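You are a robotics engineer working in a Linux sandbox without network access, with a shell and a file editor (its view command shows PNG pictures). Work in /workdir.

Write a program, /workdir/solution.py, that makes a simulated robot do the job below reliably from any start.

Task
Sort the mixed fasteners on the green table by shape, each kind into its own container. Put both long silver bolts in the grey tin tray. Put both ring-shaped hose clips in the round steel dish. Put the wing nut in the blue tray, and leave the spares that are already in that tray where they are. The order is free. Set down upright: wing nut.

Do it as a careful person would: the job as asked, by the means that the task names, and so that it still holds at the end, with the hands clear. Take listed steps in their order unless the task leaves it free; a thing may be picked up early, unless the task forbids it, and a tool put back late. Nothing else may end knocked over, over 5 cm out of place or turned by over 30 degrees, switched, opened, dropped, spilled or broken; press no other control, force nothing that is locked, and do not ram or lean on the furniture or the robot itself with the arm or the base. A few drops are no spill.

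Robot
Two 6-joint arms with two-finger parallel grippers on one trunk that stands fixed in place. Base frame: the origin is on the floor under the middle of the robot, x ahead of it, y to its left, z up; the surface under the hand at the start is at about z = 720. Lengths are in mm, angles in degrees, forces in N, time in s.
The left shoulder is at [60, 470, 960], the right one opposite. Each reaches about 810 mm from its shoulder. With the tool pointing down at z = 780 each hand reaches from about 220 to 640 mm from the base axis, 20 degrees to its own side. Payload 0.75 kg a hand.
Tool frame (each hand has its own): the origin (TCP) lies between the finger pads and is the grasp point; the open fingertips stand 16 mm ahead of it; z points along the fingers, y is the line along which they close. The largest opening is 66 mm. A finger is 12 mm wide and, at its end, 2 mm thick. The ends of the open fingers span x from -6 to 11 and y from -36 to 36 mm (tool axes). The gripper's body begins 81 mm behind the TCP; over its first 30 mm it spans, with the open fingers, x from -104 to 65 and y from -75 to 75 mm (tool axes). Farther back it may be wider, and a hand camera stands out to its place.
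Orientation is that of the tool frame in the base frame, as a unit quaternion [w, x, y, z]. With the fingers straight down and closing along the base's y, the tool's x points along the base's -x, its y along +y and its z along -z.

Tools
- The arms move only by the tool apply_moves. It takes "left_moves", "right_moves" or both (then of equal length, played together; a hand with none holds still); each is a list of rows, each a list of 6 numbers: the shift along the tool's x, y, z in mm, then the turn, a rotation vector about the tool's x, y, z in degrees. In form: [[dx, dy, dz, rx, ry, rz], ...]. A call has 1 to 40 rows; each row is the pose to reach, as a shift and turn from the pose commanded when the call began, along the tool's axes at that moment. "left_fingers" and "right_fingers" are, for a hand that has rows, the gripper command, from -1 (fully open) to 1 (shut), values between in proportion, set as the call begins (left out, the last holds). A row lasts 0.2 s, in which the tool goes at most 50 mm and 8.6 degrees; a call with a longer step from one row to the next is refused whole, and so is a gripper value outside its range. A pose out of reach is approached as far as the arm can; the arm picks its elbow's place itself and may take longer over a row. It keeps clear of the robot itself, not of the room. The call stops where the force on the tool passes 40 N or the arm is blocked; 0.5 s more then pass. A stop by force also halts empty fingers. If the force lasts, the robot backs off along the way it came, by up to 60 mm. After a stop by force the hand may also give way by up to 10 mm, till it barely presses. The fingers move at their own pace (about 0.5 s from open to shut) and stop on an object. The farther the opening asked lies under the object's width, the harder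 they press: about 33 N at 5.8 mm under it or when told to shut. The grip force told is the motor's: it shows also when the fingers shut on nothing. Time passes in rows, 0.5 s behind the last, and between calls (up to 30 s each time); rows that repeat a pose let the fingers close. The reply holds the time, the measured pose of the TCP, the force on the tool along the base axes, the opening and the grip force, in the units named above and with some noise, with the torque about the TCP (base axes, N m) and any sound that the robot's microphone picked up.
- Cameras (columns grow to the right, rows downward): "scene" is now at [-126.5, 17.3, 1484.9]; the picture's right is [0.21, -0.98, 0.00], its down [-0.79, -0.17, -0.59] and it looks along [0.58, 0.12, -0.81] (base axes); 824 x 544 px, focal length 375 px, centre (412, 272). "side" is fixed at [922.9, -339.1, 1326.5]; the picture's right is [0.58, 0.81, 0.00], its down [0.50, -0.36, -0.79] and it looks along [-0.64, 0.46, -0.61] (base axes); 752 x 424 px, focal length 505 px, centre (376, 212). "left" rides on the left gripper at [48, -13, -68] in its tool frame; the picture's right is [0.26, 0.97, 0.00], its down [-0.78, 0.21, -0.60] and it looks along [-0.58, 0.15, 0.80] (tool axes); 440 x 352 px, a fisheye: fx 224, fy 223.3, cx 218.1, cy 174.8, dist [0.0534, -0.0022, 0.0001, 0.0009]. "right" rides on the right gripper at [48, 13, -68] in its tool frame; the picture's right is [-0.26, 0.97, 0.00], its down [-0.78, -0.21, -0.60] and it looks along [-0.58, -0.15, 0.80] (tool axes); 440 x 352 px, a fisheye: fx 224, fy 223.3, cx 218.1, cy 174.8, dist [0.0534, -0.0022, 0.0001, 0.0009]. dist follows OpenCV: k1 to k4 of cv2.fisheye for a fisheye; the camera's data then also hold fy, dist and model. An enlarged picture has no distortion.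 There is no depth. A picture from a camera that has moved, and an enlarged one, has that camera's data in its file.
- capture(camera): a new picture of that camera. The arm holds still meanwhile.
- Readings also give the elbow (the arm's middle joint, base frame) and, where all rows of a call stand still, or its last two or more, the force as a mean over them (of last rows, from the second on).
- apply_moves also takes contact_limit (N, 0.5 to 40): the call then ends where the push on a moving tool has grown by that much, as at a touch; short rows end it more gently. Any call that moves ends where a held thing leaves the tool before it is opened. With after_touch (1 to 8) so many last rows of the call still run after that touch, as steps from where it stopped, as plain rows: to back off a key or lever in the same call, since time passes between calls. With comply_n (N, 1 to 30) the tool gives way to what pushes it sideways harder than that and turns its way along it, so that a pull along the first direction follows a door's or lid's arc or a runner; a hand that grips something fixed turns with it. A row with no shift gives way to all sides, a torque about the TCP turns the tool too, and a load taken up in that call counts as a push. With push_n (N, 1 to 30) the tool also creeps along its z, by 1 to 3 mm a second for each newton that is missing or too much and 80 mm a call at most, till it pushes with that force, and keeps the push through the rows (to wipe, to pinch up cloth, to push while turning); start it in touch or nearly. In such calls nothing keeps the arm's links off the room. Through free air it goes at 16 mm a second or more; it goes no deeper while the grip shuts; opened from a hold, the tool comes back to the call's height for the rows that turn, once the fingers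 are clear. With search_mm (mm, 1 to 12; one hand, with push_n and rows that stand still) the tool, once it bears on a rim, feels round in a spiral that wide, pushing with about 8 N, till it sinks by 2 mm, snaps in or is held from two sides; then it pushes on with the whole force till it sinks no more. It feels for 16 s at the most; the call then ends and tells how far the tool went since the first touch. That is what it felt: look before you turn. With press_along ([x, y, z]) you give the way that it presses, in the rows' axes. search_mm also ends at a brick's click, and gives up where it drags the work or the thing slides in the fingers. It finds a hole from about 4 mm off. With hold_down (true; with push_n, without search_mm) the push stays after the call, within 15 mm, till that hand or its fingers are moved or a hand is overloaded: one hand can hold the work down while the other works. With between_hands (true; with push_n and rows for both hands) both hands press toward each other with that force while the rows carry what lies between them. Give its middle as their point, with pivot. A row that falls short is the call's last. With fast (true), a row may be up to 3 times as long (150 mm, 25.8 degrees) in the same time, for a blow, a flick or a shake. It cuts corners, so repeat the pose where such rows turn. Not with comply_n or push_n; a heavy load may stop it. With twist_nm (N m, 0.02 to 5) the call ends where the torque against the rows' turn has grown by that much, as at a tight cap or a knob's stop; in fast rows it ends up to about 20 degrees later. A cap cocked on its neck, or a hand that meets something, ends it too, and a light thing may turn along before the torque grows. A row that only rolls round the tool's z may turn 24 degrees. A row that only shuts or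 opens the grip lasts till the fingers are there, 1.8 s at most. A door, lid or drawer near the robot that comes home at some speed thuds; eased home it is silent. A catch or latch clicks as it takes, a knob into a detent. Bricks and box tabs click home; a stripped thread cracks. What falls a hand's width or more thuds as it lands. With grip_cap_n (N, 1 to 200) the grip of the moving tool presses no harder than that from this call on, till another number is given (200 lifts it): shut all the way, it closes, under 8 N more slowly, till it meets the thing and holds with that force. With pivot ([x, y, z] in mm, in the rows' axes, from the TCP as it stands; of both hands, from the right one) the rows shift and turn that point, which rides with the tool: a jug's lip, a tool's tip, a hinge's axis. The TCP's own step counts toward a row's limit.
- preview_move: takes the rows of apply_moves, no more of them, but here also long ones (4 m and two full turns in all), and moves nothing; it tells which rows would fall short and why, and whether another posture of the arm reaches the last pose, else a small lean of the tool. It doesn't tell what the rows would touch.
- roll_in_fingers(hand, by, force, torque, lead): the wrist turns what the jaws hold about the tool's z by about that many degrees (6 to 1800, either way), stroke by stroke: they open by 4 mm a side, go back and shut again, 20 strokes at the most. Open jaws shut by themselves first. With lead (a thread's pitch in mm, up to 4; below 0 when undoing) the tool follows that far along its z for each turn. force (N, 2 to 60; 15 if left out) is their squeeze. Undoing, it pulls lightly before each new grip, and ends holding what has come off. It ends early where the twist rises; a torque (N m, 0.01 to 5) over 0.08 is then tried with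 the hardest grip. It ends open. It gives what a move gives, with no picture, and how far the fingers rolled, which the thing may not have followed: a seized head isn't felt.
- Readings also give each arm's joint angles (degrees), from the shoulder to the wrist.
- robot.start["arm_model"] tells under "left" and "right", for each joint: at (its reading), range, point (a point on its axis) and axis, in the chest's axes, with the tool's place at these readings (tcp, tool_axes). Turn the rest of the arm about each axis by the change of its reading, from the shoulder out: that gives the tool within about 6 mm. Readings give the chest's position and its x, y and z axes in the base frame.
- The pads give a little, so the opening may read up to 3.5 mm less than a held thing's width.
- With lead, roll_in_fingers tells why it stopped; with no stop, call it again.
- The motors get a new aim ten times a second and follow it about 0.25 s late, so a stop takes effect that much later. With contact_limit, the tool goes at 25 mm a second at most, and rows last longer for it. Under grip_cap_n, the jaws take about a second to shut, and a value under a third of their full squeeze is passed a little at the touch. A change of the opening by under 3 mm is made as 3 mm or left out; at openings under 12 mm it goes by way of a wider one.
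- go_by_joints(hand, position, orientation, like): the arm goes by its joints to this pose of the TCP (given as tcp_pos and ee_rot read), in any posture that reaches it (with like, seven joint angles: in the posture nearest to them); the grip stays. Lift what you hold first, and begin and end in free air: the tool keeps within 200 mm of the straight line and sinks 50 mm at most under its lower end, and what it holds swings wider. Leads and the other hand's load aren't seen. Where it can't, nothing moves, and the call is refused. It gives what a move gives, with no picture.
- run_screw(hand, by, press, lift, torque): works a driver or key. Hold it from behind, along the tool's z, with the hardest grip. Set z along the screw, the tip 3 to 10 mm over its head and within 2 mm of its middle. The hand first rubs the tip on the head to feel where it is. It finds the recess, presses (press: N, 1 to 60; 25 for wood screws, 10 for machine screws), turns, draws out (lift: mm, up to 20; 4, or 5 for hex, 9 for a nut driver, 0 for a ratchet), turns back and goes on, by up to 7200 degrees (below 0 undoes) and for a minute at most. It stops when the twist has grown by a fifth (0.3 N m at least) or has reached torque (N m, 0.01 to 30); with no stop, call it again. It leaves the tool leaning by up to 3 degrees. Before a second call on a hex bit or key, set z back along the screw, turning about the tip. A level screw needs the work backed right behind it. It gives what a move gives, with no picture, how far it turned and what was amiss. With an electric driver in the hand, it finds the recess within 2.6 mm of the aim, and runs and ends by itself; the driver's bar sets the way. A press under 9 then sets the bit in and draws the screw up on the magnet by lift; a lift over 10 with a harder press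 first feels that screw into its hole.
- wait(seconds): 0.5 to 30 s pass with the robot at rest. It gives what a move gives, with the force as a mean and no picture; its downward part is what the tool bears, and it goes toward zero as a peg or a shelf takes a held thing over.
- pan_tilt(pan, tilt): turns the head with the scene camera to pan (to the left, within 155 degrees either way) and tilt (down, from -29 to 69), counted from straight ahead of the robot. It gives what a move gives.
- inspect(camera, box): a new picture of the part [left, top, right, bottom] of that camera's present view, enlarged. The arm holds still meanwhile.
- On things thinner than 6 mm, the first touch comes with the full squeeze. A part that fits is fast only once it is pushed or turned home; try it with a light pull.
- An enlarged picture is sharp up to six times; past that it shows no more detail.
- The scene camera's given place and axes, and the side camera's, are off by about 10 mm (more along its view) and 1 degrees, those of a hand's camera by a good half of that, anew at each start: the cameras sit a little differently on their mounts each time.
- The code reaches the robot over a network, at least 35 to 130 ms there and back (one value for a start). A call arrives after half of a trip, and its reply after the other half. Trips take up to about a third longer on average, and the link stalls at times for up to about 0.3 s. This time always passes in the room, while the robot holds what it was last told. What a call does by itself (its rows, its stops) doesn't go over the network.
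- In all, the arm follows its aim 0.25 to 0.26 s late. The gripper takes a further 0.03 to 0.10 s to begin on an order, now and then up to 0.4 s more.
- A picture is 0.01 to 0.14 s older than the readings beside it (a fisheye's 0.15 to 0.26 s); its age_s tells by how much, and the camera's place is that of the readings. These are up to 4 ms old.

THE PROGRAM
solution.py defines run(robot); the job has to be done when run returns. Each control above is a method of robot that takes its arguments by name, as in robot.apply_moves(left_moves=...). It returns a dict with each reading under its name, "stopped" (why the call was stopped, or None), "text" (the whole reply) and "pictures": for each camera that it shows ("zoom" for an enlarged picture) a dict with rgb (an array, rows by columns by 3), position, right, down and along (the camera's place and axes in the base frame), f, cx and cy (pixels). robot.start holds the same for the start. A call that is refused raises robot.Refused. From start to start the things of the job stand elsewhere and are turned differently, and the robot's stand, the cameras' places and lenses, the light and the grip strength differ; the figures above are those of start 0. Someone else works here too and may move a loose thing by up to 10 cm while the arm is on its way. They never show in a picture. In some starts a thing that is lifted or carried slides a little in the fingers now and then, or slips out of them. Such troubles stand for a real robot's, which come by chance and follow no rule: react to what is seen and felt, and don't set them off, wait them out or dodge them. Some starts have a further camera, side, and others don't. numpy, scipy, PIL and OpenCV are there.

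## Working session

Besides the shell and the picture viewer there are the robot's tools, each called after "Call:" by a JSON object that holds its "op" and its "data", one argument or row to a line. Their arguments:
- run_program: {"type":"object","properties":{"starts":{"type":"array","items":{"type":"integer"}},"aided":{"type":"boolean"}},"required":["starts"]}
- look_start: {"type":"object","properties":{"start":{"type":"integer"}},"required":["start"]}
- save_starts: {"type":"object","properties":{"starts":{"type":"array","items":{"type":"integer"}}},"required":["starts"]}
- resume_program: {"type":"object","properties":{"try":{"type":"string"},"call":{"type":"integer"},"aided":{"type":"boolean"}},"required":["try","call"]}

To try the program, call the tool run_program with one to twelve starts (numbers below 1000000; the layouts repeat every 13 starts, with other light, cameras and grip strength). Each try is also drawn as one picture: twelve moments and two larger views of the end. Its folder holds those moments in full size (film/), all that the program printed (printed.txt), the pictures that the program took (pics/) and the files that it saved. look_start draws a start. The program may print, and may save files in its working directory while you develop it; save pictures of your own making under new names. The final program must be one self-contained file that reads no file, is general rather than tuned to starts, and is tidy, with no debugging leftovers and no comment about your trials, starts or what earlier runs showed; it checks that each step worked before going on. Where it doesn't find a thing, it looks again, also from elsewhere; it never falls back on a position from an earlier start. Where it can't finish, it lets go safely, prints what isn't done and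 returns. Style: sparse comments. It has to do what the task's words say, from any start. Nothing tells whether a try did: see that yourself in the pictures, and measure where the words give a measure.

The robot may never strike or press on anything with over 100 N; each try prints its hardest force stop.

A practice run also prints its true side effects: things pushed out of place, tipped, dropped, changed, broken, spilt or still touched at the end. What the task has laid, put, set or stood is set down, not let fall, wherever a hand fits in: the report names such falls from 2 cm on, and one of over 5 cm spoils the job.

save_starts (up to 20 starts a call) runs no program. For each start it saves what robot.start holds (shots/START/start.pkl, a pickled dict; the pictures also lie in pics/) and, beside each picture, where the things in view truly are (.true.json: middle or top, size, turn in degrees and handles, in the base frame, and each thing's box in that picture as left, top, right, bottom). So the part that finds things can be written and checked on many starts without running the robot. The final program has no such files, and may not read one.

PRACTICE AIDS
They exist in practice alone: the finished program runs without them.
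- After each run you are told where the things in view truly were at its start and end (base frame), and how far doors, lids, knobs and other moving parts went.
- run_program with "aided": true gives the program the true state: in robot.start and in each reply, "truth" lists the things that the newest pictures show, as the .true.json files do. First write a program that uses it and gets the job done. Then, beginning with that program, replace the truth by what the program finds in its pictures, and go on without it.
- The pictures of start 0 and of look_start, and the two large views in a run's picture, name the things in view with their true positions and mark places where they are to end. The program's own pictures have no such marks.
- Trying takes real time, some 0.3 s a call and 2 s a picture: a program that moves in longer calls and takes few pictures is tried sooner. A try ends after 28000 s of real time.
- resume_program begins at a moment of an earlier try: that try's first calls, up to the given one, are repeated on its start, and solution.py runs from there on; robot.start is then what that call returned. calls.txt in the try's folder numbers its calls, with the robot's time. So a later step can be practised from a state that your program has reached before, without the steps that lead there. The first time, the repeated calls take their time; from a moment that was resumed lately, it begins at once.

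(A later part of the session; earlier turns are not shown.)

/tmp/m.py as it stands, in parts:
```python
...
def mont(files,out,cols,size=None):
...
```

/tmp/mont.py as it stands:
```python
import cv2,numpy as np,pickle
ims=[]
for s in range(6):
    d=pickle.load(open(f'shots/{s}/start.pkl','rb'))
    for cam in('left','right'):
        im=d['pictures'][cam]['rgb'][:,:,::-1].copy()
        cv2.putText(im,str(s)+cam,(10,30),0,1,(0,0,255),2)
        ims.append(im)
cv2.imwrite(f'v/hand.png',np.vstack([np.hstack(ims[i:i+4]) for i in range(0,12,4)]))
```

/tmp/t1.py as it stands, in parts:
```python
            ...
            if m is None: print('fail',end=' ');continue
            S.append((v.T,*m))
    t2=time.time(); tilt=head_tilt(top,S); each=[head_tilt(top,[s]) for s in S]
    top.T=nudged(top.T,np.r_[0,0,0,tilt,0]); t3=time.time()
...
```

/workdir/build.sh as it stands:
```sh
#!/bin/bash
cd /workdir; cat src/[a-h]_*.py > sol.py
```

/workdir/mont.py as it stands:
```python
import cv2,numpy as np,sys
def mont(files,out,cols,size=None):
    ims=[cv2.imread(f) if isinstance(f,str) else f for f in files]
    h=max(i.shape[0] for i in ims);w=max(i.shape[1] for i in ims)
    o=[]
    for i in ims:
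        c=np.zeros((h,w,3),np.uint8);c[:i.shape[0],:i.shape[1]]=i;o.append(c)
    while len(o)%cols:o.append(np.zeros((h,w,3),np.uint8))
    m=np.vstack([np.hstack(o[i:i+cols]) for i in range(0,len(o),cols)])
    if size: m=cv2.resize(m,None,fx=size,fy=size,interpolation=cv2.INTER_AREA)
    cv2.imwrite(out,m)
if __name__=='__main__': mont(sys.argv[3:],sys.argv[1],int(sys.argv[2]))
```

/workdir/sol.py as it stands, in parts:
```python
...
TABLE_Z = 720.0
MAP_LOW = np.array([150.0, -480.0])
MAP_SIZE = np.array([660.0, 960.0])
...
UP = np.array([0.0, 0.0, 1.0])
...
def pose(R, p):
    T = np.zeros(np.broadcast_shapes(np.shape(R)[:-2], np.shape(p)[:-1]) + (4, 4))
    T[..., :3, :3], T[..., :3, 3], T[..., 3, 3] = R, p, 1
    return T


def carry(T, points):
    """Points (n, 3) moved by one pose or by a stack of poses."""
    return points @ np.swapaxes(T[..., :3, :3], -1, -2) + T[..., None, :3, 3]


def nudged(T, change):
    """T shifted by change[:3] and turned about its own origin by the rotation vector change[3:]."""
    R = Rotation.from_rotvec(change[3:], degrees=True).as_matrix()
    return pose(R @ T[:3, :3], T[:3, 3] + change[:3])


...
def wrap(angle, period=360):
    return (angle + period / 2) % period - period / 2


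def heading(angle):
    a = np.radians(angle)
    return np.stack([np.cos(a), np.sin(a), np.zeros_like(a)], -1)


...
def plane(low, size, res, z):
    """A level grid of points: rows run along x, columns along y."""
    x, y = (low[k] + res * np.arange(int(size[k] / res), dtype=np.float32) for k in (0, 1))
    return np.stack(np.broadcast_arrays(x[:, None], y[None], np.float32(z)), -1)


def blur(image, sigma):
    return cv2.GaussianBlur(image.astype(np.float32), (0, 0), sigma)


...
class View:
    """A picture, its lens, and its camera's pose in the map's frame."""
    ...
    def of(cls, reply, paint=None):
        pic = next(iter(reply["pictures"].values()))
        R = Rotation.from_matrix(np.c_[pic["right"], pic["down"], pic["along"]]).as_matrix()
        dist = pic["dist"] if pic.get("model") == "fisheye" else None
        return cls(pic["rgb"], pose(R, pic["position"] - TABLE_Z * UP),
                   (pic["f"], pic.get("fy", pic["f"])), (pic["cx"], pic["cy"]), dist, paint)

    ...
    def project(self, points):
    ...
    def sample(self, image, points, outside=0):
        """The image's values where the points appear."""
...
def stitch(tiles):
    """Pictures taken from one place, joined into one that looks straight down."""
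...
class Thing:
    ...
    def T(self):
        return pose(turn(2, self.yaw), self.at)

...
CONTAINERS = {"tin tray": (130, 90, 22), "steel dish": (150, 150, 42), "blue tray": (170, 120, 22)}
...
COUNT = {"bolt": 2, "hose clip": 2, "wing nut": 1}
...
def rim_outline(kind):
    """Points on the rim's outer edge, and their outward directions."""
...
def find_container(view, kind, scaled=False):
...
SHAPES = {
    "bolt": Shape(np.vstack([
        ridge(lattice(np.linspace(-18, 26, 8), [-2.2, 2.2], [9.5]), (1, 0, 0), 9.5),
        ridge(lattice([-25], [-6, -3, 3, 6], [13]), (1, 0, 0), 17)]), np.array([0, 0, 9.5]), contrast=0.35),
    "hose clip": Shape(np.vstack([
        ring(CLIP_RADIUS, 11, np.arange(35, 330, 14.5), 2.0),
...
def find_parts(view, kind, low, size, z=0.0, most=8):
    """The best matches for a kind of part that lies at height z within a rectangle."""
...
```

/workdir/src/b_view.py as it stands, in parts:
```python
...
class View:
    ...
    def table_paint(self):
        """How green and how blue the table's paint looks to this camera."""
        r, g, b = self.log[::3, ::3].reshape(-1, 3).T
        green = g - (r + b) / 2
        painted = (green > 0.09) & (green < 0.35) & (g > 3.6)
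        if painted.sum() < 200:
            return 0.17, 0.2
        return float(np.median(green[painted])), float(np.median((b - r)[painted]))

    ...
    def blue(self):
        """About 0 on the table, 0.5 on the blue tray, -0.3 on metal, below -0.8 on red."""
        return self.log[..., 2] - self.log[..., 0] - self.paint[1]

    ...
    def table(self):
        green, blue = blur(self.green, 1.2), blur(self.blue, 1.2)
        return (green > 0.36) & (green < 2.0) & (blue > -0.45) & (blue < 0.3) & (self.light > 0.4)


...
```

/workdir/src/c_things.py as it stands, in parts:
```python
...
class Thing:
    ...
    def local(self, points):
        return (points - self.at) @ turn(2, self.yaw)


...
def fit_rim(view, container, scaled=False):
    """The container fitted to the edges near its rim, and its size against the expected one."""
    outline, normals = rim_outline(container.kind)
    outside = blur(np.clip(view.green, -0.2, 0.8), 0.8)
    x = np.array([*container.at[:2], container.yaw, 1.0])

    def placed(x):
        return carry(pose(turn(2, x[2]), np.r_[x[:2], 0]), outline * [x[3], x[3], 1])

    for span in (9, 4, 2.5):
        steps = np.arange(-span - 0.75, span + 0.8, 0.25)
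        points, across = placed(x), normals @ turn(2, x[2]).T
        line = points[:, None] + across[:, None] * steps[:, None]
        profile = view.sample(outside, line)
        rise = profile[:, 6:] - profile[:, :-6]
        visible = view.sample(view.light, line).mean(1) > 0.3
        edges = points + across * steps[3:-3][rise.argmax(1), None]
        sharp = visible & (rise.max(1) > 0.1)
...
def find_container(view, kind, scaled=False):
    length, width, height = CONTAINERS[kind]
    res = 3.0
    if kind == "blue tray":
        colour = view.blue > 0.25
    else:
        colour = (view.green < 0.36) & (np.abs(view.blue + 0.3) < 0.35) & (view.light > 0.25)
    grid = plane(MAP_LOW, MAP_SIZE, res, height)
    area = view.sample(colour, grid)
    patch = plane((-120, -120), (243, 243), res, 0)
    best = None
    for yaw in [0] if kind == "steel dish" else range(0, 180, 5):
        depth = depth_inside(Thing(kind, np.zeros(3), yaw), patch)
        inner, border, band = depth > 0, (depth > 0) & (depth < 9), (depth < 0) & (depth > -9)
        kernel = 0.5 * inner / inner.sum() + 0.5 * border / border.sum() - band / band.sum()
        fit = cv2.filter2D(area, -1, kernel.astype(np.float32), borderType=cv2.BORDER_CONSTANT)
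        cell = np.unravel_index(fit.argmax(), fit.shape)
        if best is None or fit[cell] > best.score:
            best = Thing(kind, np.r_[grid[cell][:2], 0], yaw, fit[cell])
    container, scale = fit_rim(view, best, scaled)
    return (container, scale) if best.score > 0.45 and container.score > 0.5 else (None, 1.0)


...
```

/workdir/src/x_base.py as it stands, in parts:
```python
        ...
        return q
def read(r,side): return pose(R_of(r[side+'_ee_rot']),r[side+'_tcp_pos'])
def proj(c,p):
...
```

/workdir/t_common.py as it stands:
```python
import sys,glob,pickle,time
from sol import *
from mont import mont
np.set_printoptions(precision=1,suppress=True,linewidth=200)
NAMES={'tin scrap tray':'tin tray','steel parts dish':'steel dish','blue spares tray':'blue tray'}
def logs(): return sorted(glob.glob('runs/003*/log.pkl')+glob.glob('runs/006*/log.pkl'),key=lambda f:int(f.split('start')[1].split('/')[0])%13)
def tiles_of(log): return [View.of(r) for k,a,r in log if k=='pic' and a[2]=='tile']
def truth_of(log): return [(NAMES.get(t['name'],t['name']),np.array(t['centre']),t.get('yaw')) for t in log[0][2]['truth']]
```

View /workdir/v/a.png

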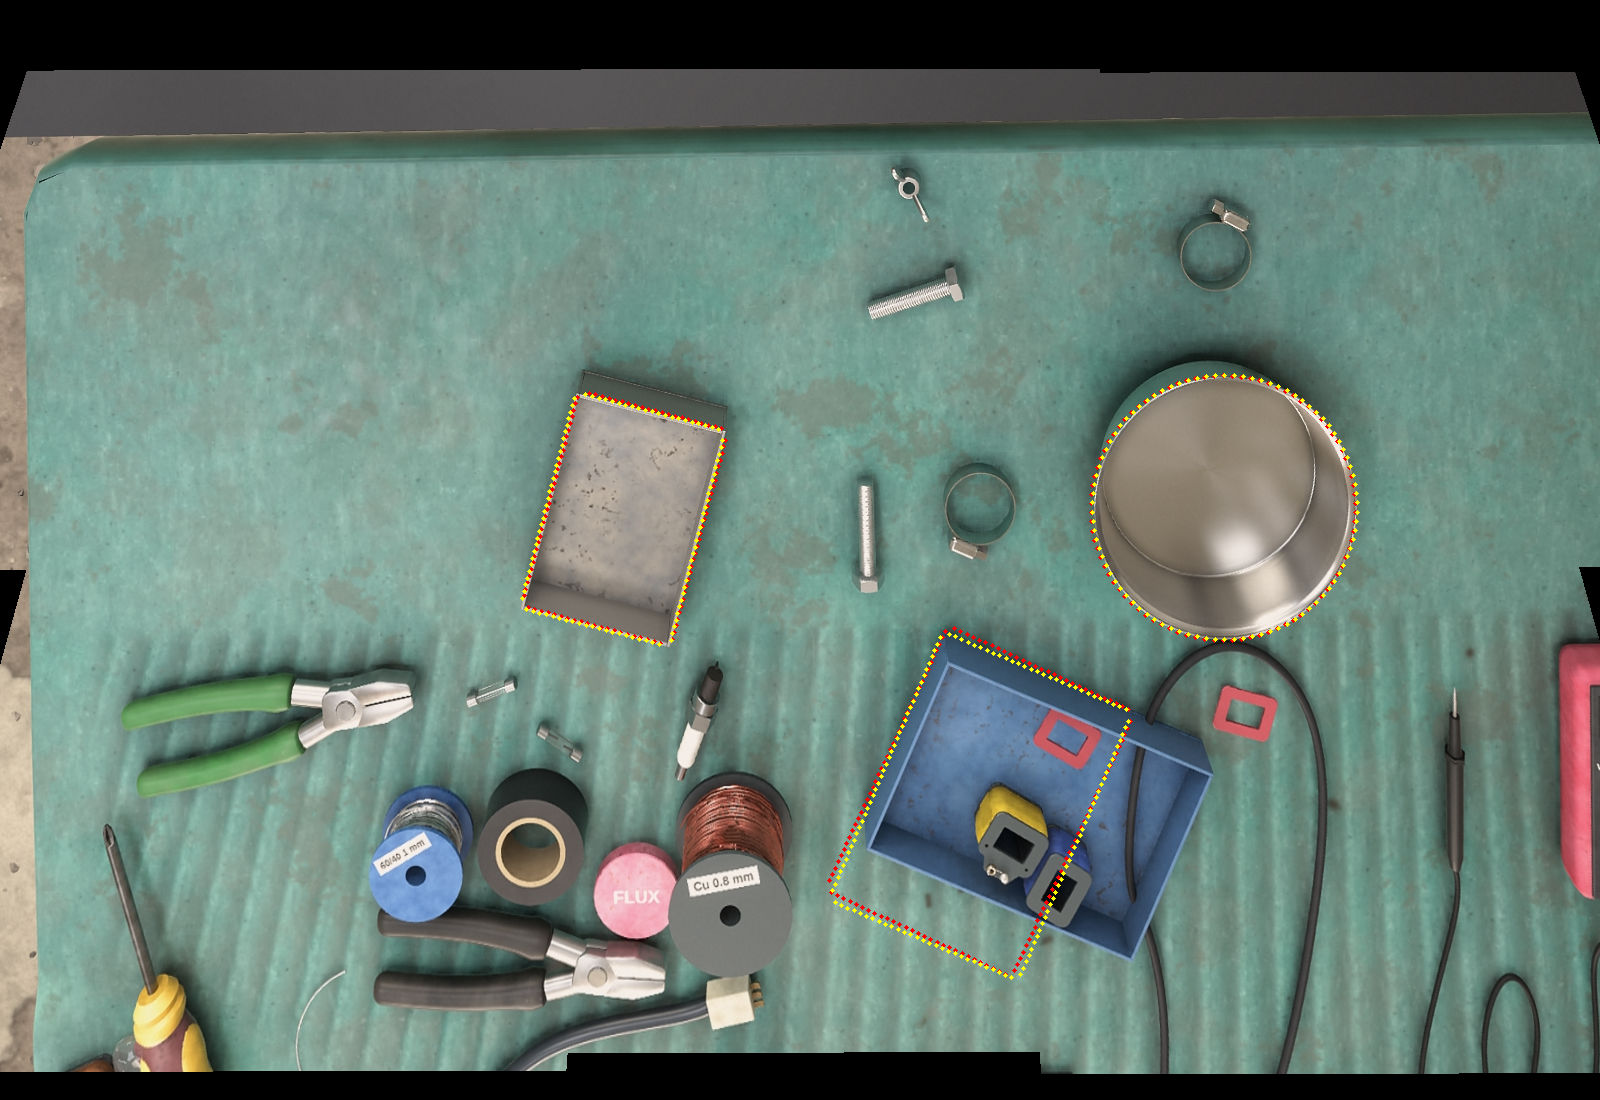

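```bash
cd /workdir && python3 - <<'E'
s=open('src/c_things.py').read()
s=s.replace('''    outside = blur(np.clip(view.green, -0.2, 0.8), 0.8)
    x = np.array([*container.at[:2], container.yaw, 1.0])
''','''    outside = blur(np.clip(view.green, -0.2, 0.8), 0.8)
    if container.kind == "blue tray":
        outside = blur(-2 * np.clip(view.blue, 0, 0.45), 0.8)
        facing = ((container.local(view.eye) - outline) * normals).sum(1) > 0
        outline[facing, 2] = 0
    x = np.array([*container.at[:2], container.yaw, 1.0])
''')
s=s.replace('''    if kind == "blue tray":
        colour = view.blue > 0.25
    else:
        colour = (view.green < 0.36) & (np.abs(view.blue + 0.3) < 0.35) & (view.light > 0.25)
    grid = plane(MAP_LOW, MAP_SIZE, res, height)
    area = view.sample(colour, grid)
''','''    grid = plane(MAP_LOW, MAP_SIZE, res, height)
    if kind == "blue tray":
        area = np.minimum(view.sample(view.blue > 0.25, grid), view.sample(view.blue > 0.25, grid - height * UP))
    else:
        area = view.sample((view.green < 0.36) & (np.abs(view.blue + 0.3) < 0.35) & (view.light > 0.25), grid)
''')
open('src/c_things.py','w').write(s)
E
./build.sh; python3 /tmp/t1.py
```

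```text
start13 [625, 697, 990, 1017] tilt [ 0.3 -0.3] [0.1 0.1] scale 1.007(1.00) 1.001(1.00) 0.991(0.91) dist ratio 1.004 1.002 1.004 off [-2.2  9.8] t 1.5 10.8 0.1 0.5
start1/ [695, 633, 791, 674] tilt [ 0.3 -0.6] [0.1 0.2] scale 1.003(1.00) 0.999(1.00) 0.986(0.79) dist ratio 1.001 1.001 1.002 off [ 0.3 -4.4] t 1.5 9.8 0.1 0.6Traceback (most recent call last):
  File "/tmp/t1.py", line 21, in <module>
    print(f[9:16],[len(s[1]) for s in S],'tilt',tilt,np.std(each,0).round(2),'scale',*['%.3f(%.2f)'%(s,c.score) for c,s in C],'dist ratio %.3f %.3f %.3f'%tuple(np.linalg.norm(A[i]-A[i-1])/np.linalg.norm(B[i]-B[i-1]) for i in range(3)),'off',d.mean(0),'t %.1f %.1f %.1f %.1f'%(t1-t0,t2-t1,t3-t2,time.time()-t3))
                                                                                                       ^^^^^^^
AttributeError: 'NoneType' object has no attribute 'score'
```

```bash
cd /workdir && cat > /tmp/t0.py <<'E'
import sys;sys.path.insert(0,'.')
from t_common import *
import sol
orig=sol.fit_rim
ims=[]
for f in logs():
    log=pickle.load(open(f,'rb'))
    tiles=tiles_of(log); top=stitch(tiles)
    img=np.ascontiguousarray(top.rgb[...,::-1].clip(0,255).astype(np.uint8))
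    tr={n:(c,y) for n,c,y in truth_of(log)}
    print(f[9:16],np.round(top.paint,2),end=' ')
    def fr(view,c,scaled=False):
        r=orig(view,c,scaled); print('|',c.kind[:4],'%.2f %.2f %.3f'%(c.score,r[0].score,r[1]),r[0].at[:2]-tr[c.kind][0][:2],end=' ')
        for cc,col in((c,(0,0,255)),(r[0],(0,255,255))):
            o,n=rim_outline(cc.kind)
            for u in view.project(carry(cc.T,o)): cv2.circle(img,tuple(int(x) for x in u),3,col,-1)
        return r
    sol.fit_rim=fr
    for k in CONTAINERS: sol.find_container(top,k,True)
    print()
    ims.append(cv2.resize(img[100:,200:1400],None,fx=.4,fy=.4,interpolation=cv2.INTER_AREA))
mont(ims,'v/a.png',4)
E
python3 /tmp/t0.py
```

```text
start13 [0.2 0.2] | tin  0.91 1.00 1.003 [-4.2  4.6] | stee 0.92 1.00 0.992 [-10.4   4. ] | blue 0.58 0.93 0.982 [-9.9  6.1] 
start1/ [0.2 0.2] | tin  0.95 1.00 0.993 [-10.4  -6.8] | stee 0.93 1.00 0.988 [-12.2 -10.1] | blue 0.45 0.79 0.968 [-15.5  -5.8] 
start15 [0.2 0.3] | tin  0.91 1.00 1.010 [-13.9   9.4] | stee 0.63 0.50 1.040 [-5.9 15.4] | blue 0.60 0.82 0.992 [-12.   12.5] 
start3/ [0.2 0.3] | tin  0.91 1.00 0.978 [-18.7  16.7] | stee 0.85 0.99 0.971 [-16.3   7.2] | blue 0.50 0.75 0.950 [-23.9   9.9] 
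start17 [0.2 0.2] | tin  0.88 1.00 0.998 [-1.4 -5.3] | stee 0.92 1.00 0.982 [ -8.4 -10. ] | blue 0.62 0.79 0.994 [-6.8 -5.3] 
start5/ [0.2 0.1] | tin  0.88 1.00 1.018 [ -2.9 -11.2] | stee 0.82 1.00 1.023 [10.4 -4.6] | blue 0.44 0.83 1.015 [ 11.5 -11.9] 
start19 [0.2 0.2] | tin  0.83 0.99 1.032 [ 28.7 -10.1] | stee 0.85 0.92 1.008 [13.9 -5.4] | blue 0.57 0.96 1.015 [25.5 -2. ] 
start20 [0.2 0.2] | tin  0.89 0.80 1.018 [-10.9 -35. ] | stee 0.91 1.00 0.990 [-15.1 -30.3] | blue 0.33 0.91 0.993 [-13.6 -33.6] 
start21 [0.2 0.2] | tin  0.90 0.99 0.986 [-15.3   0.4] | stee 0.91 0.96 0.982 [-16.7  -6.4] | blue 0.56 0.71 0.987 [-18.3  -2.4] 
start22 [0.2 0.1] | tin  0.93 1.00 1.007 [  7.6 -18.8] | stee 0.94 1.00 0.994 [ 11.2 -20.1] | blue 0.54 0.83 0.996 [  9.9 -22.8] 
start23 [0.1 0.2] | tin  0.87 1.00 0.969 [-21.4  15.9] | stee 0.94 1.00 0.986 [-12.    4.6] | blue 0.46 0.78 0.953 [-25.4   5.6] 
start24 [0.2 0.2] | tin  0.97 1.00 1.001 [ 8.2 11.4] | stee 0.94 1.00 1.003 [ 8.1 11.9] | blue 0.50 0.79 1.001 [ 7.1 13.5] 
start25 [0.1 0.3] | tin  0.86 1.00 0.968 [-22.9  19.9] | stee 0.89 1.00 0.975 [-17.3   8.1] | blue 0.38 0.80 0.948 [-30.5  12.2] 
```

View /workdir/v/a.png

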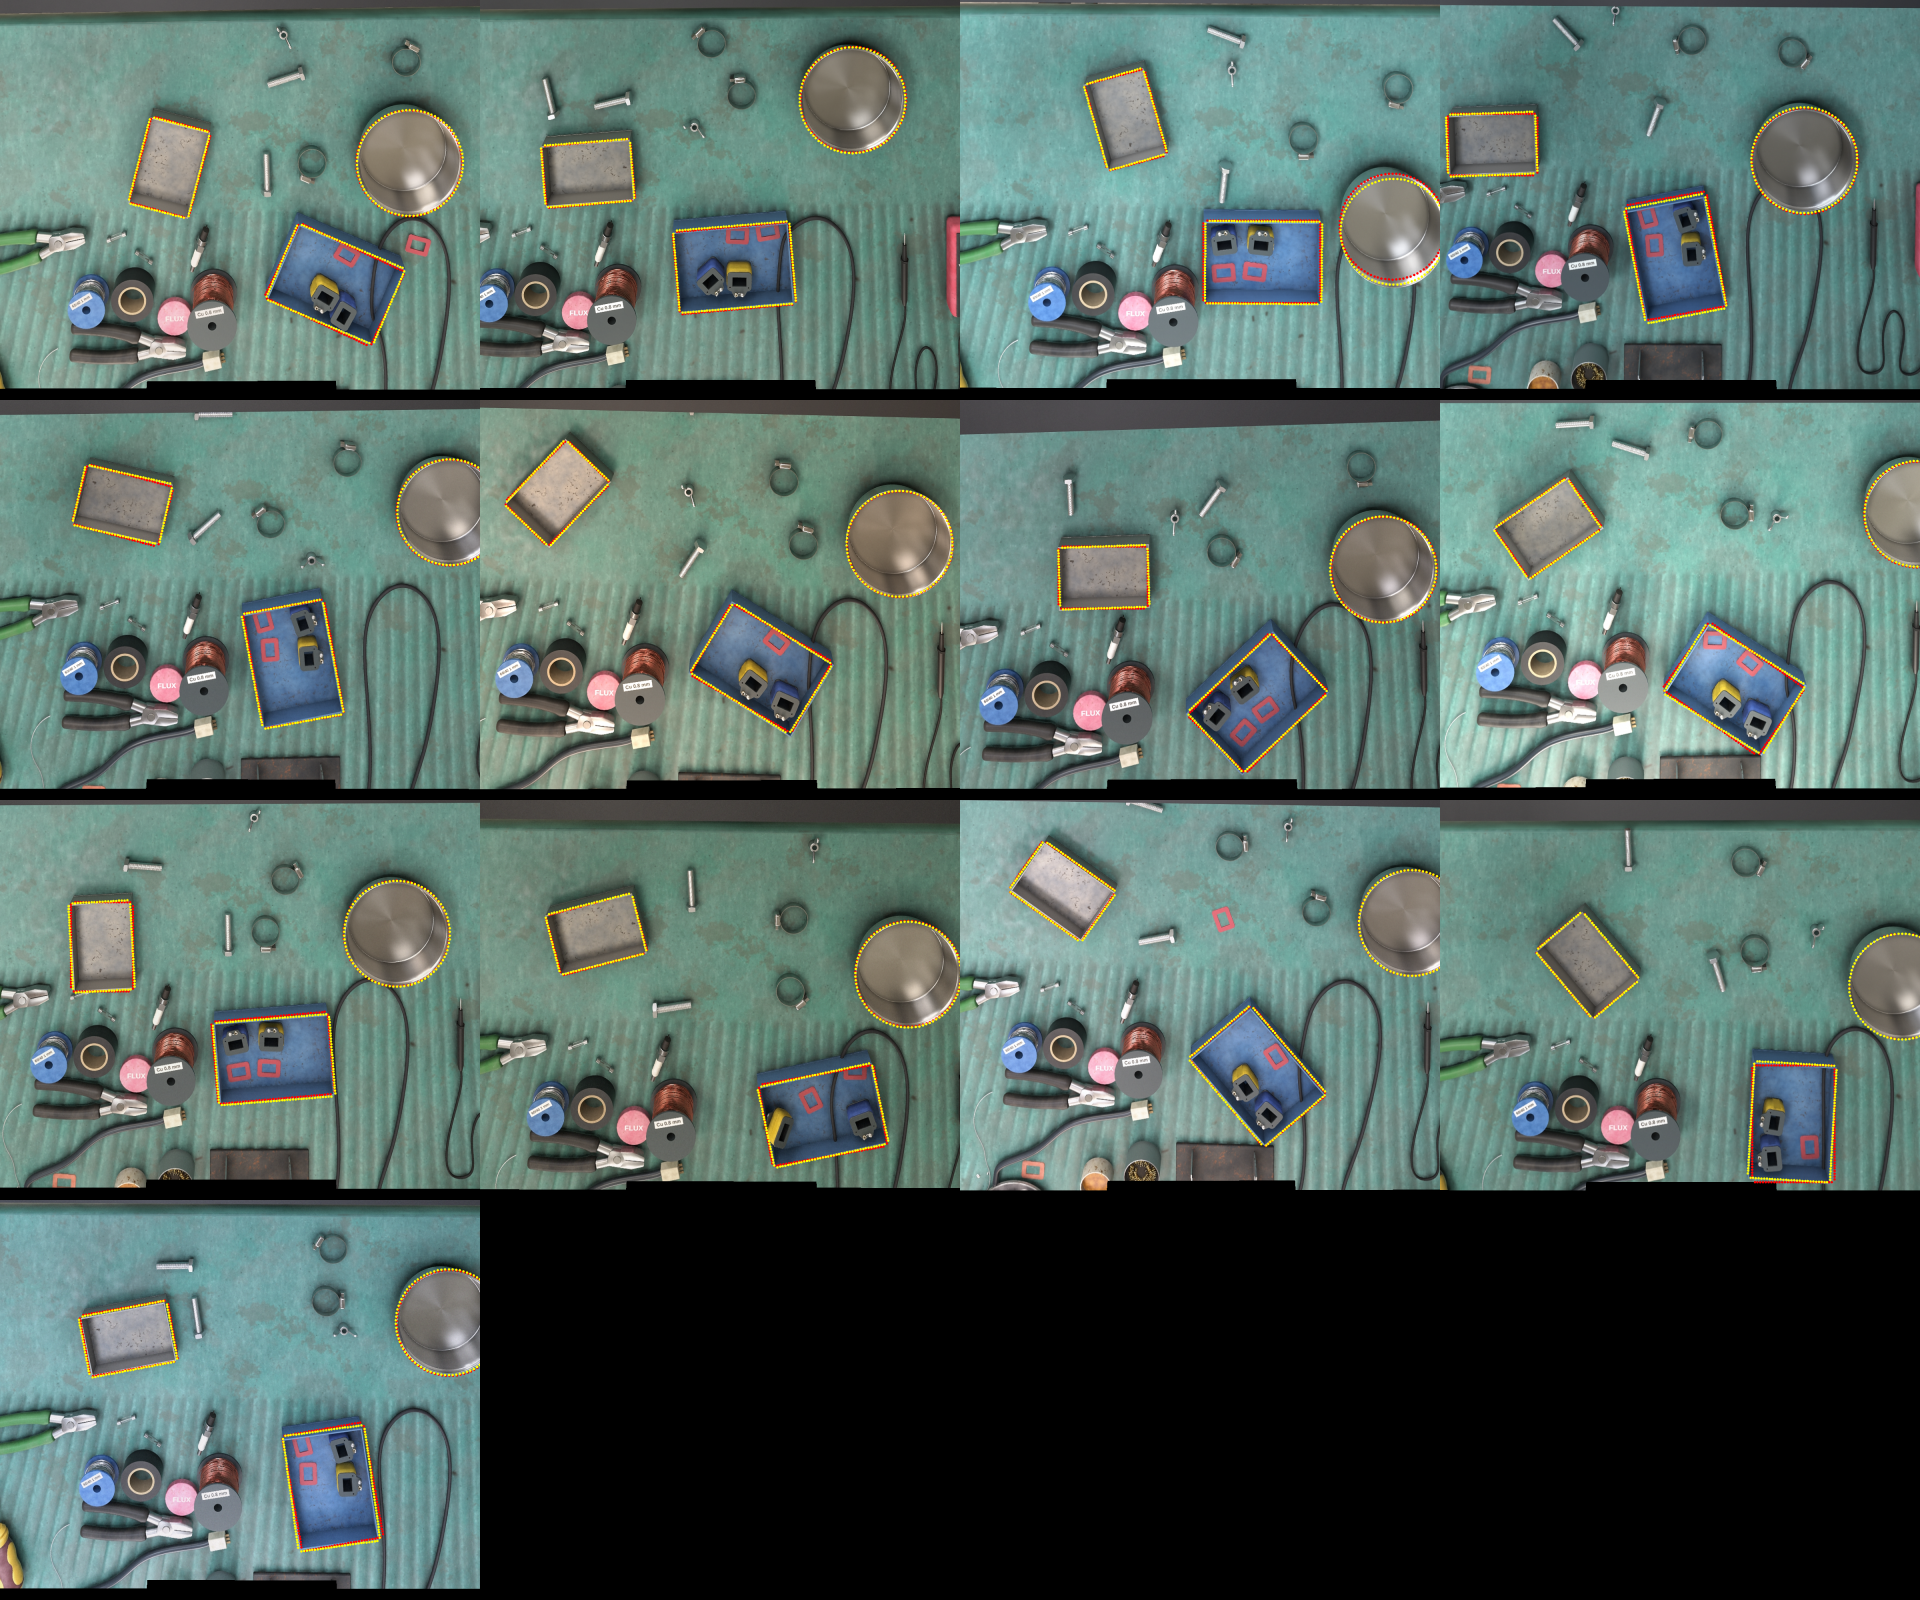

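```bash
cd /workdir && cat > /tmp/t0.py <<'E'
import sys;sys.path.insert(0,'.')
from t_common import *
ims=[]
for f in [logs()[i] for i in (7,12,1)]:
    log=pickle.load(open(f,'rb'))
    top=stitch(tiles_of(log))
    tr={n:(c,y) for n,c,y in truth_of(log)}
    u,v=top.project(tr['blue tray'][0]-[15,10,720.]).astype(int)
    w=np.s_[v-200:v+200,u-200:u+200]
    bg=top.log[...,2]-top.log[...,1]-(top.paint[1]/2-top.paint[0])
    for im in (top.rgb[...,::-1],128+250*top.blue,128+250*bg):
        im=im[w].clip(0,255).astype(np.uint8)
        if im.ndim==2: im=cv2.applyColorMap(im,cv2.COLORMAP_JET)
        ims.append(cv2.resize(im,(260,260)))
mont(ims,'v/a.png',3)
E
python3 /tmp/t0.py
```

```text
(no output)
```

View /workdir/v/a.png

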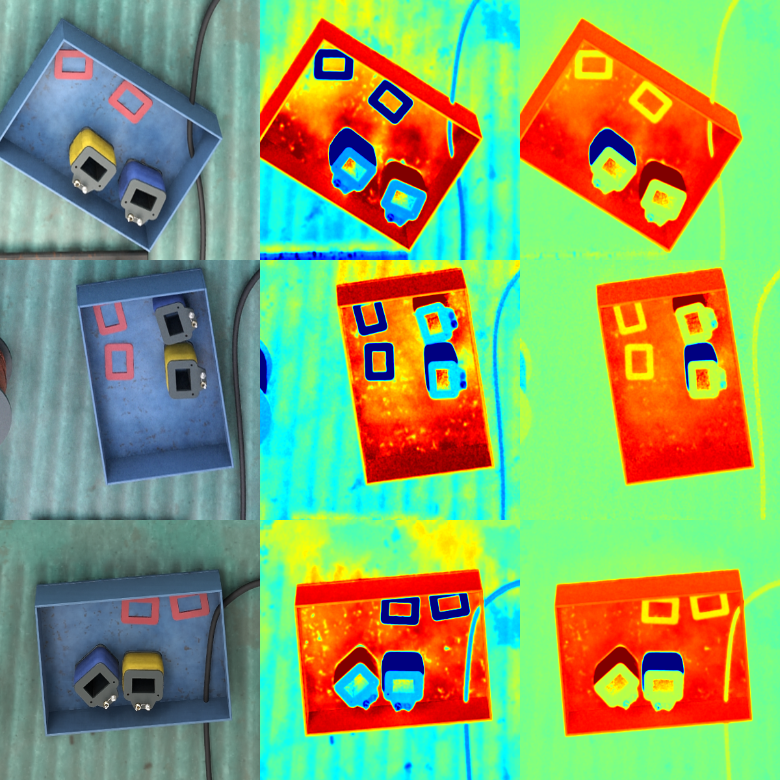

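```bash
cd /workdir && python3 - <<'E'
s=open('src/b_view.py').read()
s=s.replace("return 0.17, 0.2\n","return 0.17, -0.07\n").replace("float(np.median((b - r)[painted]))","float(np.median((b - g)[painted]))")
s=s.replace('''        """About 0 on the table, 0.5 on the blue tray, -0.3 on metal, below -0.8 on red."""
        return self.log[..., 2] - self.log[..., 0] - self.paint[1]''','''        """About 0 on the table and on metal, 0.3 on the blue tray."""
        return self.log[..., 2] - self.log[..., 1] - self.paint[1]''')
s=s.replace("(blue > -0.45) & (blue < 0.3)","(np.abs(blue) < 0.12)")
open('src/b_view.py','w').write(s)
s=open('src/c_things.py').read()
s=s.replace("-2 * np.clip(view.blue, 0, 0.45)","-3 * np.clip(view.blue, 0, 0.3)")
s=s.replace("np.minimum(view.sample(view.blue > 0.25, grid), view.sample(view.blue > 0.25, grid - height * UP))","np.minimum(view.sample(view.blue > 0.15, grid), view.sample(view.blue > 0.15, grid - height * UP))")
s=s.replace("(view.green < 0.36) & (np.abs(view.blue + 0.3) < 0.35) & (view.light > 0.25)","(np.abs(view.green + 0.3) < 0.66) & (np.abs(view.blue) < 0.2) & (view.light > 0.25)")
s=s.replace("best.score > 0.45 and container.score > 0.5","best.score > 0.4 and container.score > 0.3")
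open('src/c_things.py','w').write(s)
s=open('/tmp/t1.py').read()
s=s.replace("S.append((v.T,*m))","S.append((v.T,*m))\n            if len(S)==2: break")
open('/tmp/t1.py','w').write(s)
E
./build.sh; python3 /tmp/t1.py
```

```text
start13 [654, 690] tilt [ 0.5 -0.2] [0.1 0. ] scale 1.004(1.00) 1.000(1.00) 1.000(1.00) dist ratio 1.004 1.002 1.004 off [-3.7 11.7] t 1.7 5.8 0.0 0.5
start1/ [686, 631] tilt [ 0.4 -0.4] [0.1 0.1] scale 0.998(1.00) 0.997(1.00) 0.997(1.00) dist ratio 1.001 1.000 1.000 off [-2.1 -3. ] t 1.3 4.7 0.0 0.5
start15 [720, 949] tilt [-0.3 -0.2] [0.1 0.1] scale 1.015(1.00) 1.032(0.41) 1.015(1.00) dist ratio 0.998 1.008 0.996 off [-14.5   7.1] t 1.3 5.4 0.0 0.6
start3/ [686, 606] tilt [ 0.2 -0.8] [0.  0.1] scale 0.992(1.00) 0.989(0.99) 0.983(1.00) dist ratio 1.001 1.002 1.004 off [ 6.1 12.5] t 1.3 4.5 0.0 0.5
start17 [718, 882] tilt [ 0.8 -0.1] [0. 0.] scale 0.995(1.00) 0.992(1.00) 0.994(1.00) dist ratio 1.000 0.999 0.999 off [-0.1  4.6] t 1.3 5.0 0.0 0.5
start5/ [655, 740] tilt [-0.3  0.7] [0.  0.1] scale 1.009(1.00) 1.006(1.00) 1.010(1.00) dist ratio 1.000 0.998 1.001 off [-13.7 -14.4] t 1.2 4.4 0.0 0.5
start19 [733, 890] tilt [1.4 0.8] [0.  0.1] scale 1.007(1.00) 1.005(0.94) 1.005(1.00) dist ratio 1.003 1.000 0.999 off [ 3.4 11.6] t 1.2 4.6 0.0 0.5
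start20 [836, 942] tilt [ 1.5 -0.2] [0.  0.1] scale 1.017(1.00) 1.014(1.00) 1.013(0.99) dist ratio 1.000 1.000 0.999 off [-15.6 -12.1] t 1.3 5.1 0.0 0.5
fail start21 [848, 841] tilt [-0.2 -0.2] [0.2 0. ] scale 0.991(0.99) 0.985(0.94) 0.989(1.00) dist ratio 1.001 0.999 1.000 off [-5.8 -4.7] t 1.3 7.1 0.0 0.5
start22 [818, 1002] tilt [0.7 0. ] [0. 0.] scale 1.001(1.00) 1.000(1.00) 1.001(0.94) dist ratio 0.999 0.998 0.998 off [  9.1 -10.6] t 1.2 4.8 0.0 0.4
start23 [666, 828] tilt [-1.2 -0.5] [0.1 0. ] scale 0.986(1.00) 0.982(1.00) 0.981(0.99) dist ratio 1.003 1.001 1.002 off [ 1.8 -6.8] t 1.2 4.4 0.0 0.4
start24 [697, 881] tilt [-0.3  0.3] [0.1 0. ] scale 0.997(1.00) 0.996(1.00) 0.993(0.99) dist ratio 1.002 1.001 0.999 off [4.8 8.6] t 1.2 4.5 0.0 0.4
start25 [729, 828] tilt [-0.7 -0.8] [0. 0.] scale 0.987(1.00) 0.982(1.00) 0.983(1.00) dist ratio 1.001 1.001 0.999 off [4.7 5.9] t 1.2 4.3 0.0 0.5
```

```bash
cd /workdir && cat >> t_common.py <<'E'
CAL=pickle.load(open('/tmp/cal.pkl','rb')) if glob.glob('/tmp/cal.pkl') else {}
def top_of(f,log):
    top=stitch(tiles_of(log)); tilt,sc=CAL[f]
    top.T=nudged(top.T,np.r_[0,0,0,tilt,0]); top.T[2,3]/=sc
    return top
def truth_map(top,log):
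    """truth moved into the map frame by a rigid fit on the containers"""
    tr=truth_of(log); d={n:c for n,c,y in tr}
    B=np.array([find_container(top,k)[0].at[:2] for k in CONTAINERS]); A=np.array([d[k][:2] for k in CONTAINERS])
    a=(A-A.mean(0))@[1,1j]; b=(B-B.mean(0))@[1,1j]; th=np.angle((b*a.conj()).sum())
    out=[]
    for n,c,y in tr:
        p=((c[:2]-A.mean(0))@[1,1j])*np.exp(1j*th); p=np.array([p.real,p.imag])+B.mean(0)
        y=(y or 0)+np.degrees(th)
        if n=='hose clip': y-=90; p=p-3.5*heading(y)[:2]
        out.append(Thing(n,np.r_[p,0],wrap(y)))
    return out
def bgr(v): return np.ascontiguousarray(np.clip(v.rgb[...,::-1],0,255).astype(np.uint8))
E
cp /tmp/cal.pkl cal.pkl; sed -i "s#'/tmp/cal.pkl'#'cal.pkl'#g" t_common.py
cat > /tmp/t2.py <<'E'
import sys;sys.path.insert(0,'.')
from t_common import *
for f in logs():
    log=pickle.load(open(f,'rb')); top=top_of(f,log); tr=truth_map(top,log); t0=time.time()
    print(f[9:16],end=' ')
    for kind in COUNT:
        P=find_parts(top,kind,(190,-380),(400,760))
        print('|',kind[:4],end=' ')
        for p in P[:COUNT[kind]+2]:
            t=min(tr,key=lambda t:np.linalg.norm(t.at-p.at))
            if t.kind==kind and np.linalg.norm(t.at-p.at)<12: print('%.2f[%.1f %.1f %d]'%(p.score,*t.local(p.at)[:2],wrap(p.yaw-t.yaw,SHAPES[kind].period)),end=' ')
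            else: print('%.2f(%s %d)'%(p.score,t.kind[:5],np.linalg.norm(t.at-p.at)),end=' ')
    print('t%.1f'%(time.time()-t0))
E
python3 /tmp/t2.py
```

```text
start13 | bolt 0.96[0.3 -0.4 0] 0.93[-2.5 1.1 0] 0.79(spark 7) 0.73(clear 147) | hose 0.97[-0.2 0.7 9] 0.92[-2.1 -0.5 4] 0.37(spare 39) | wing 0.99[1.0 0.0 0] 0.53(spare 16) 0.52(spare 19) t0.6
start1/ | bolt 1.00(steel 289) 0.97[0.9 0.5 0] 0.85(steel 280) 0.85[-2.3 0.8 0] | hose 0.89[-0.7 0.1 -4] 0.81[-0.5 0.4 3] 0.28(blue  50) 0.28(clear 16) | wing 0.90[0.5 0.4 2] 0.52(blue  41) 0.51(blue  61) t0.6
start15 | bolt 0.95[4.4 1.1 0] 0.95[0.3 -0.8 2] 0.79(spark 6) 0.61(bolt 27) | hose 0.96[-5.1 -4.5 5] 0.88[-4.8 -2.0 10] | wing 0.99[2.2 3.2 0] 0.47(blue  30) 0.44(tin t 82) t0.6
start3/ | bolt 1.00(steel 221) 1.00(steel 235) 0.97[-0.1 0.9 0] 0.94[1.3 -0.3 1] | hose 0.90[-2.1 0.7 -9] 0.85[-1.2 -0.7 5] 0.36(blue  8) 0.34(solde 1) | wing 0.78[-0.1 -0.9 0] 0.50(bolt 6) 0.49(blue  55) t0.7
start17 | bolt 0.96[-0.1 1.0 2] 0.77(spark 7) 0.76[-0.1 0.3 2] 0.73(clear 154) | hose 0.90[-0.8 0.4 3] 0.83[-0.6 -0.2 -5] 0.34(clear 93) 0.33(coppe 12) | wing 0.76[0.5 -0.0 0] 0.48(spare 13) 0.48(clear 157) t0.8
start5/ | bolt 0.95[0.5 -0.0 0] 0.77(spark 6) 0.73(clear 118) 0.67(black 20) | hose 0.86[-0.2 0.6 -5] 0.83[-0.4 0.4 -3] 0.48(clear 90) 0.33(clear 89) | wing 0.95[-0.3 -0.0 1] 0.52(black 39) 0.51(hose  21) t0.8
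start19 | bolt 0.92[1.4 -0.4 0] 0.89[1.1 0.2 1] 0.80(clear 152) 0.79(spark 7) | hose 0.96[-1.9 -0.5 -4] 0.86[-2.0 0.1 -5] 0.34(clear 91) 0.29(clear 15) | wing 1.00[-1.1 -0.7 0] 0.50(clear 8) 0.49(black 40) t0.6
start20 | bolt 0.97[0.7 0.6 0] 0.92[0.3 0.9 0] 0.78(spark 7) 0.67(plier 40) | hose 0.85[-1.5 0.4 -8] 0.79[-0.9 -0.1 5] 0.43(insul 7) 0.32(solde 3) | wing 0.91[-0.3 -0.1 0] 0.56(steel 170) 0.50(steel 234) t0.8
start21 | bolt 0.92[-0.8 0.5 3] 0.91[-2.4 0.8 0] 0.78(spark 7) 0.69(clear 118) | hose 0.78[-1.9 -0.0 -6] 0.75[-1.0 0.3 3] 0.34(insul 67) 0.28(blue  25) | wing 0.95[-0.2 0.2 0] 0.51(steel 172) 0.51(clear 8) t0.7
start22 | bolt 0.98[-0.1 1.0 3] 0.90[-1.9 1.1 0] 0.78(tin t 264) 0.76(bolt 75) | hose 0.95[-2.0 0.1 -5] 0.94[-0.6 -0.3 -1] | wing 0.97[-0.6 -0.8 -1] 0.51(black 46) 0.50(bolt 144) t0.5
start23 | bolt 0.96[0.9 0.0 0] 0.77(spark 7) 0.72[0.5 0.4 2] 0.69(solde 122) | hose 0.84[-1.6 0.8 -7] 0.75[-0.5 0.4 5] 0.48(insul 7) 0.30(solde 2) | wing 0.97[-0.9 -0.7 0] 0.51(steel 163) 0.47(tin t 67) t0.7
start24 | bolt 0.92[0.9 0.2 1] 0.92[-2.5 1.1 2] 0.77(spark 2) 0.60(plier 16) | hose 0.92[-2.1 -0.4 -5] 0.91[-2.0 -0.0 -7] | wing 0.96[-0.1 -0.3 0] 0.48(plier 34) 0.47(clear 10) t0.5
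start25 | bolt 0.97[0.6 0.7 0] 0.88[-2.3 0.7 1] 0.73(clear 146) 0.73(spark 0) | hose 0.73[-1.7 0.4 -8] 0.66[-0.8 0.1 -7] 0.31(tin t 58) | wing 0.82[0.6 0.4 0] 0.52(tin t 70) 0.50(tin t 67) t0.5
```

```bash
cd /workdir && cat > /tmp/t3.py <<'E'
import sys;sys.path.insert(0,'.')
from t_common import *
ims=[]
for f in logs()[0:13:3]:
    log=pickle.load(open(f,'rb'))
    n=0
    for k,a,r in log:
        if k=='pic' and str(a[2]).startswith('fing'):
            p=r['pictures']['zoom']; 
            if len(ims)==0: print({k:v for k,v in p.items() if k!='rgb'},p['rgb'].shape)
            if n in(0,2): ims.append(bgr(View.of(r)))
            n+=1
mont(ims[:6],'v/a.png',3)
E
python3 /tmp/t3.py
```

```text
{'position': array([295.6, 151.6, 970.1]), 'right': array([0.4, 0.9, 0. ]), 'down': array([ 0.7, -0.3,  0.6]), 'along': array([ 0.5, -0.3, -0.8]), 'f': 444.8, 'cx': 215.1, 'cy': 286.7, 'age_s': 0.219} (440, 440, 3)
```

View /workdir/v/a.png

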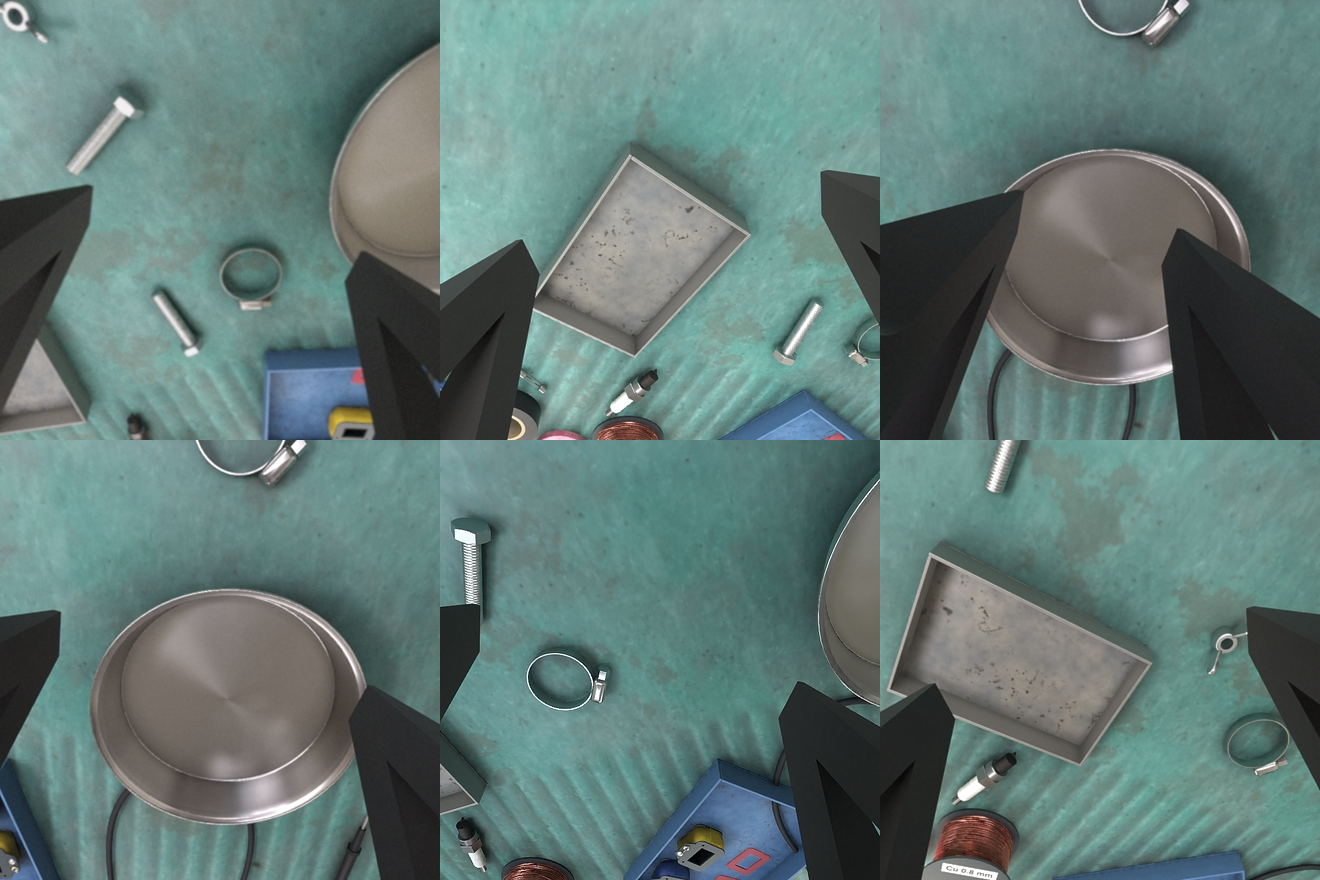

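```bash
cd /workdir && cat > /tmp/t4.py <<'E'
import sys;sys.path.insert(0,'.')
from t_common import *
def tcp(r,side):
    w,x,y,z=r[side+'_ee_rot']; return pose(Rotation.from_quat([x,y,z,w]).as_matrix(),np.array(r[side+'_tcp_pos'])-TABLE_Z*UP)
def outline(M,width,n=12):
    P=[];D=[]
    for s in(1,-1):
        C=(M+[0,width/2,0])*[1,s,1]
        for a,b in((0,1),(2,3),(3,4)):
            t=np.linspace(.12,.88,n)[:,None]
            P.append(C[a]+(C[b]-C[a])*t); D.append(np.tile((C[b]-C[a])*s,(n,1)))
    return np.vstack(P),np.vstack(D)
def edges(v,M,width,span):
    P,D=outline(M,width); N=np.cross(D,P-v.eye); N/=np.linalg.norm(N,axis=1,keepdims=True)
    N=-N
    st=np.arange(-span,span+.01,.1); L=P[:,None]+N[:,None]*st[:,None]
    prof=v.sample(np.minimum(v.light,.8),L,np.nan); rise=np.nan_to_num(prof[:,8:]-prof[:,:-8])
    k=rise.argmax(1); E=P+N*st[4:-4][k,None]
    return (E-v.eye)@v.T[:3,:3], rise.max(1)>.1
def resid(T,M,width,rays):
    P,D=outline(M,width); N=np.cross(D,P-T[:3,3]); N/=np.linalg.norm(N,axis=1,keepdims=True)
    return ((rays@T[:3,:3].T)*N).sum(1)
M=np.array([[14,11,-10],[7,2,16],[7,0,16],[-3.5,0,16],[-11.5,0,-10.]])
data=[]
for f in logs():
    log=pickle.load(open(f,'rb'))
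    for side in('left','right'):
        V=[]
        for k,a,r in log:
            if k=='pic' and str(a[2]).startswith('fing') and a[0]==side and r[side+'_width']>30:
                v=View.of(r); v.T=np.linalg.inv(tcp(r,side))@v.T; V.append((v,r[side+'_width']))
        data.append((f,side,V[0][0].T.copy(),V))
X=np.zeros((len(data),6))
for it,span in enumerate((8,4,2,1.5,1.2)):
    obs=[]
    for (f,side,T0,V),x in zip(data,X):
        o=[]
        for v,w in V: v.T=nudged(T0,x); o.append((w,*edges(v,M,w,span)))
        obs.append(o)
    def one(i,x,M): return np.r_[np.concatenate([resid(nudged(data[i][2],x),M,w,r)[ok] for w,r,ok in obs[i]]),x[:3]*.03,x[3:]*.5]
    for rep in range(1 if it<1 else 6):
        for i in range(len(data)): X[i]=least_squares(lambda x:one(i,x,M),X[i],loss='cauchy',f_scale=span/6).x
        if it>=1:
            def mk(p): return np.array([[p[0],p[1],-10],[p[2],p[3],16],[p[2],0,16],[p[4],0,16],[p[5],0,-10.]])
            p0=np.array([M[0,0],M[0,1],M[1,0],M[1,1],M[3,0],M[4,0]])
            p=least_squares(lambda p:np.concatenate([one(i,X[i]+np.r_[p[6:9]*[1,1 if data[i][1]=='left' else -1,1],0,0,0],mk(p)) for i in range(len(data))]),np.r_[p0,0,0,0],loss='cauchy',f_scale=span/6).x
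            M=mk(p)
            for i in range(len(data)): X[i,:3]+=p[6:9]*[1,1 if data[i][1]=='left' else -1,1]
    print(span,M.round(2).tolist(),X.mean(0),X.std(0))
ims=[]
for i,(f,side,T0,V) in enumerate(data):
    r=one(i,X[i],M)[:-6]; print(f[9:16],side,T0[:3,3],[round(w,1) for v,w in V],X[i],'med %.2f in %.2f'%(np.median(abs(r)),(abs(r)<.3).mean()))
    if i in(0,3,14):
        v,w=V[0]; im=bgr(v)
        for u in v.project(outline(M,w)[0]): cv2.circle(im,tuple(int(round(x)) for x in u),1,(0,255,255),-1)
        ims.append(im[120:])
mont(ims,'v/a.png',3)
E
python3 /tmp/t4.py
```

```text
Traceback (most recent call last):
  File "/tmp/t4.py", line 30, in <module>
    if k=='pic' and str(a[2]).startswith('fing') and a[0]==side and r[side+'_width']>30:
                                                                    ~^^^^^^^^^^^^^^^
KeyError: 'left_width'
```

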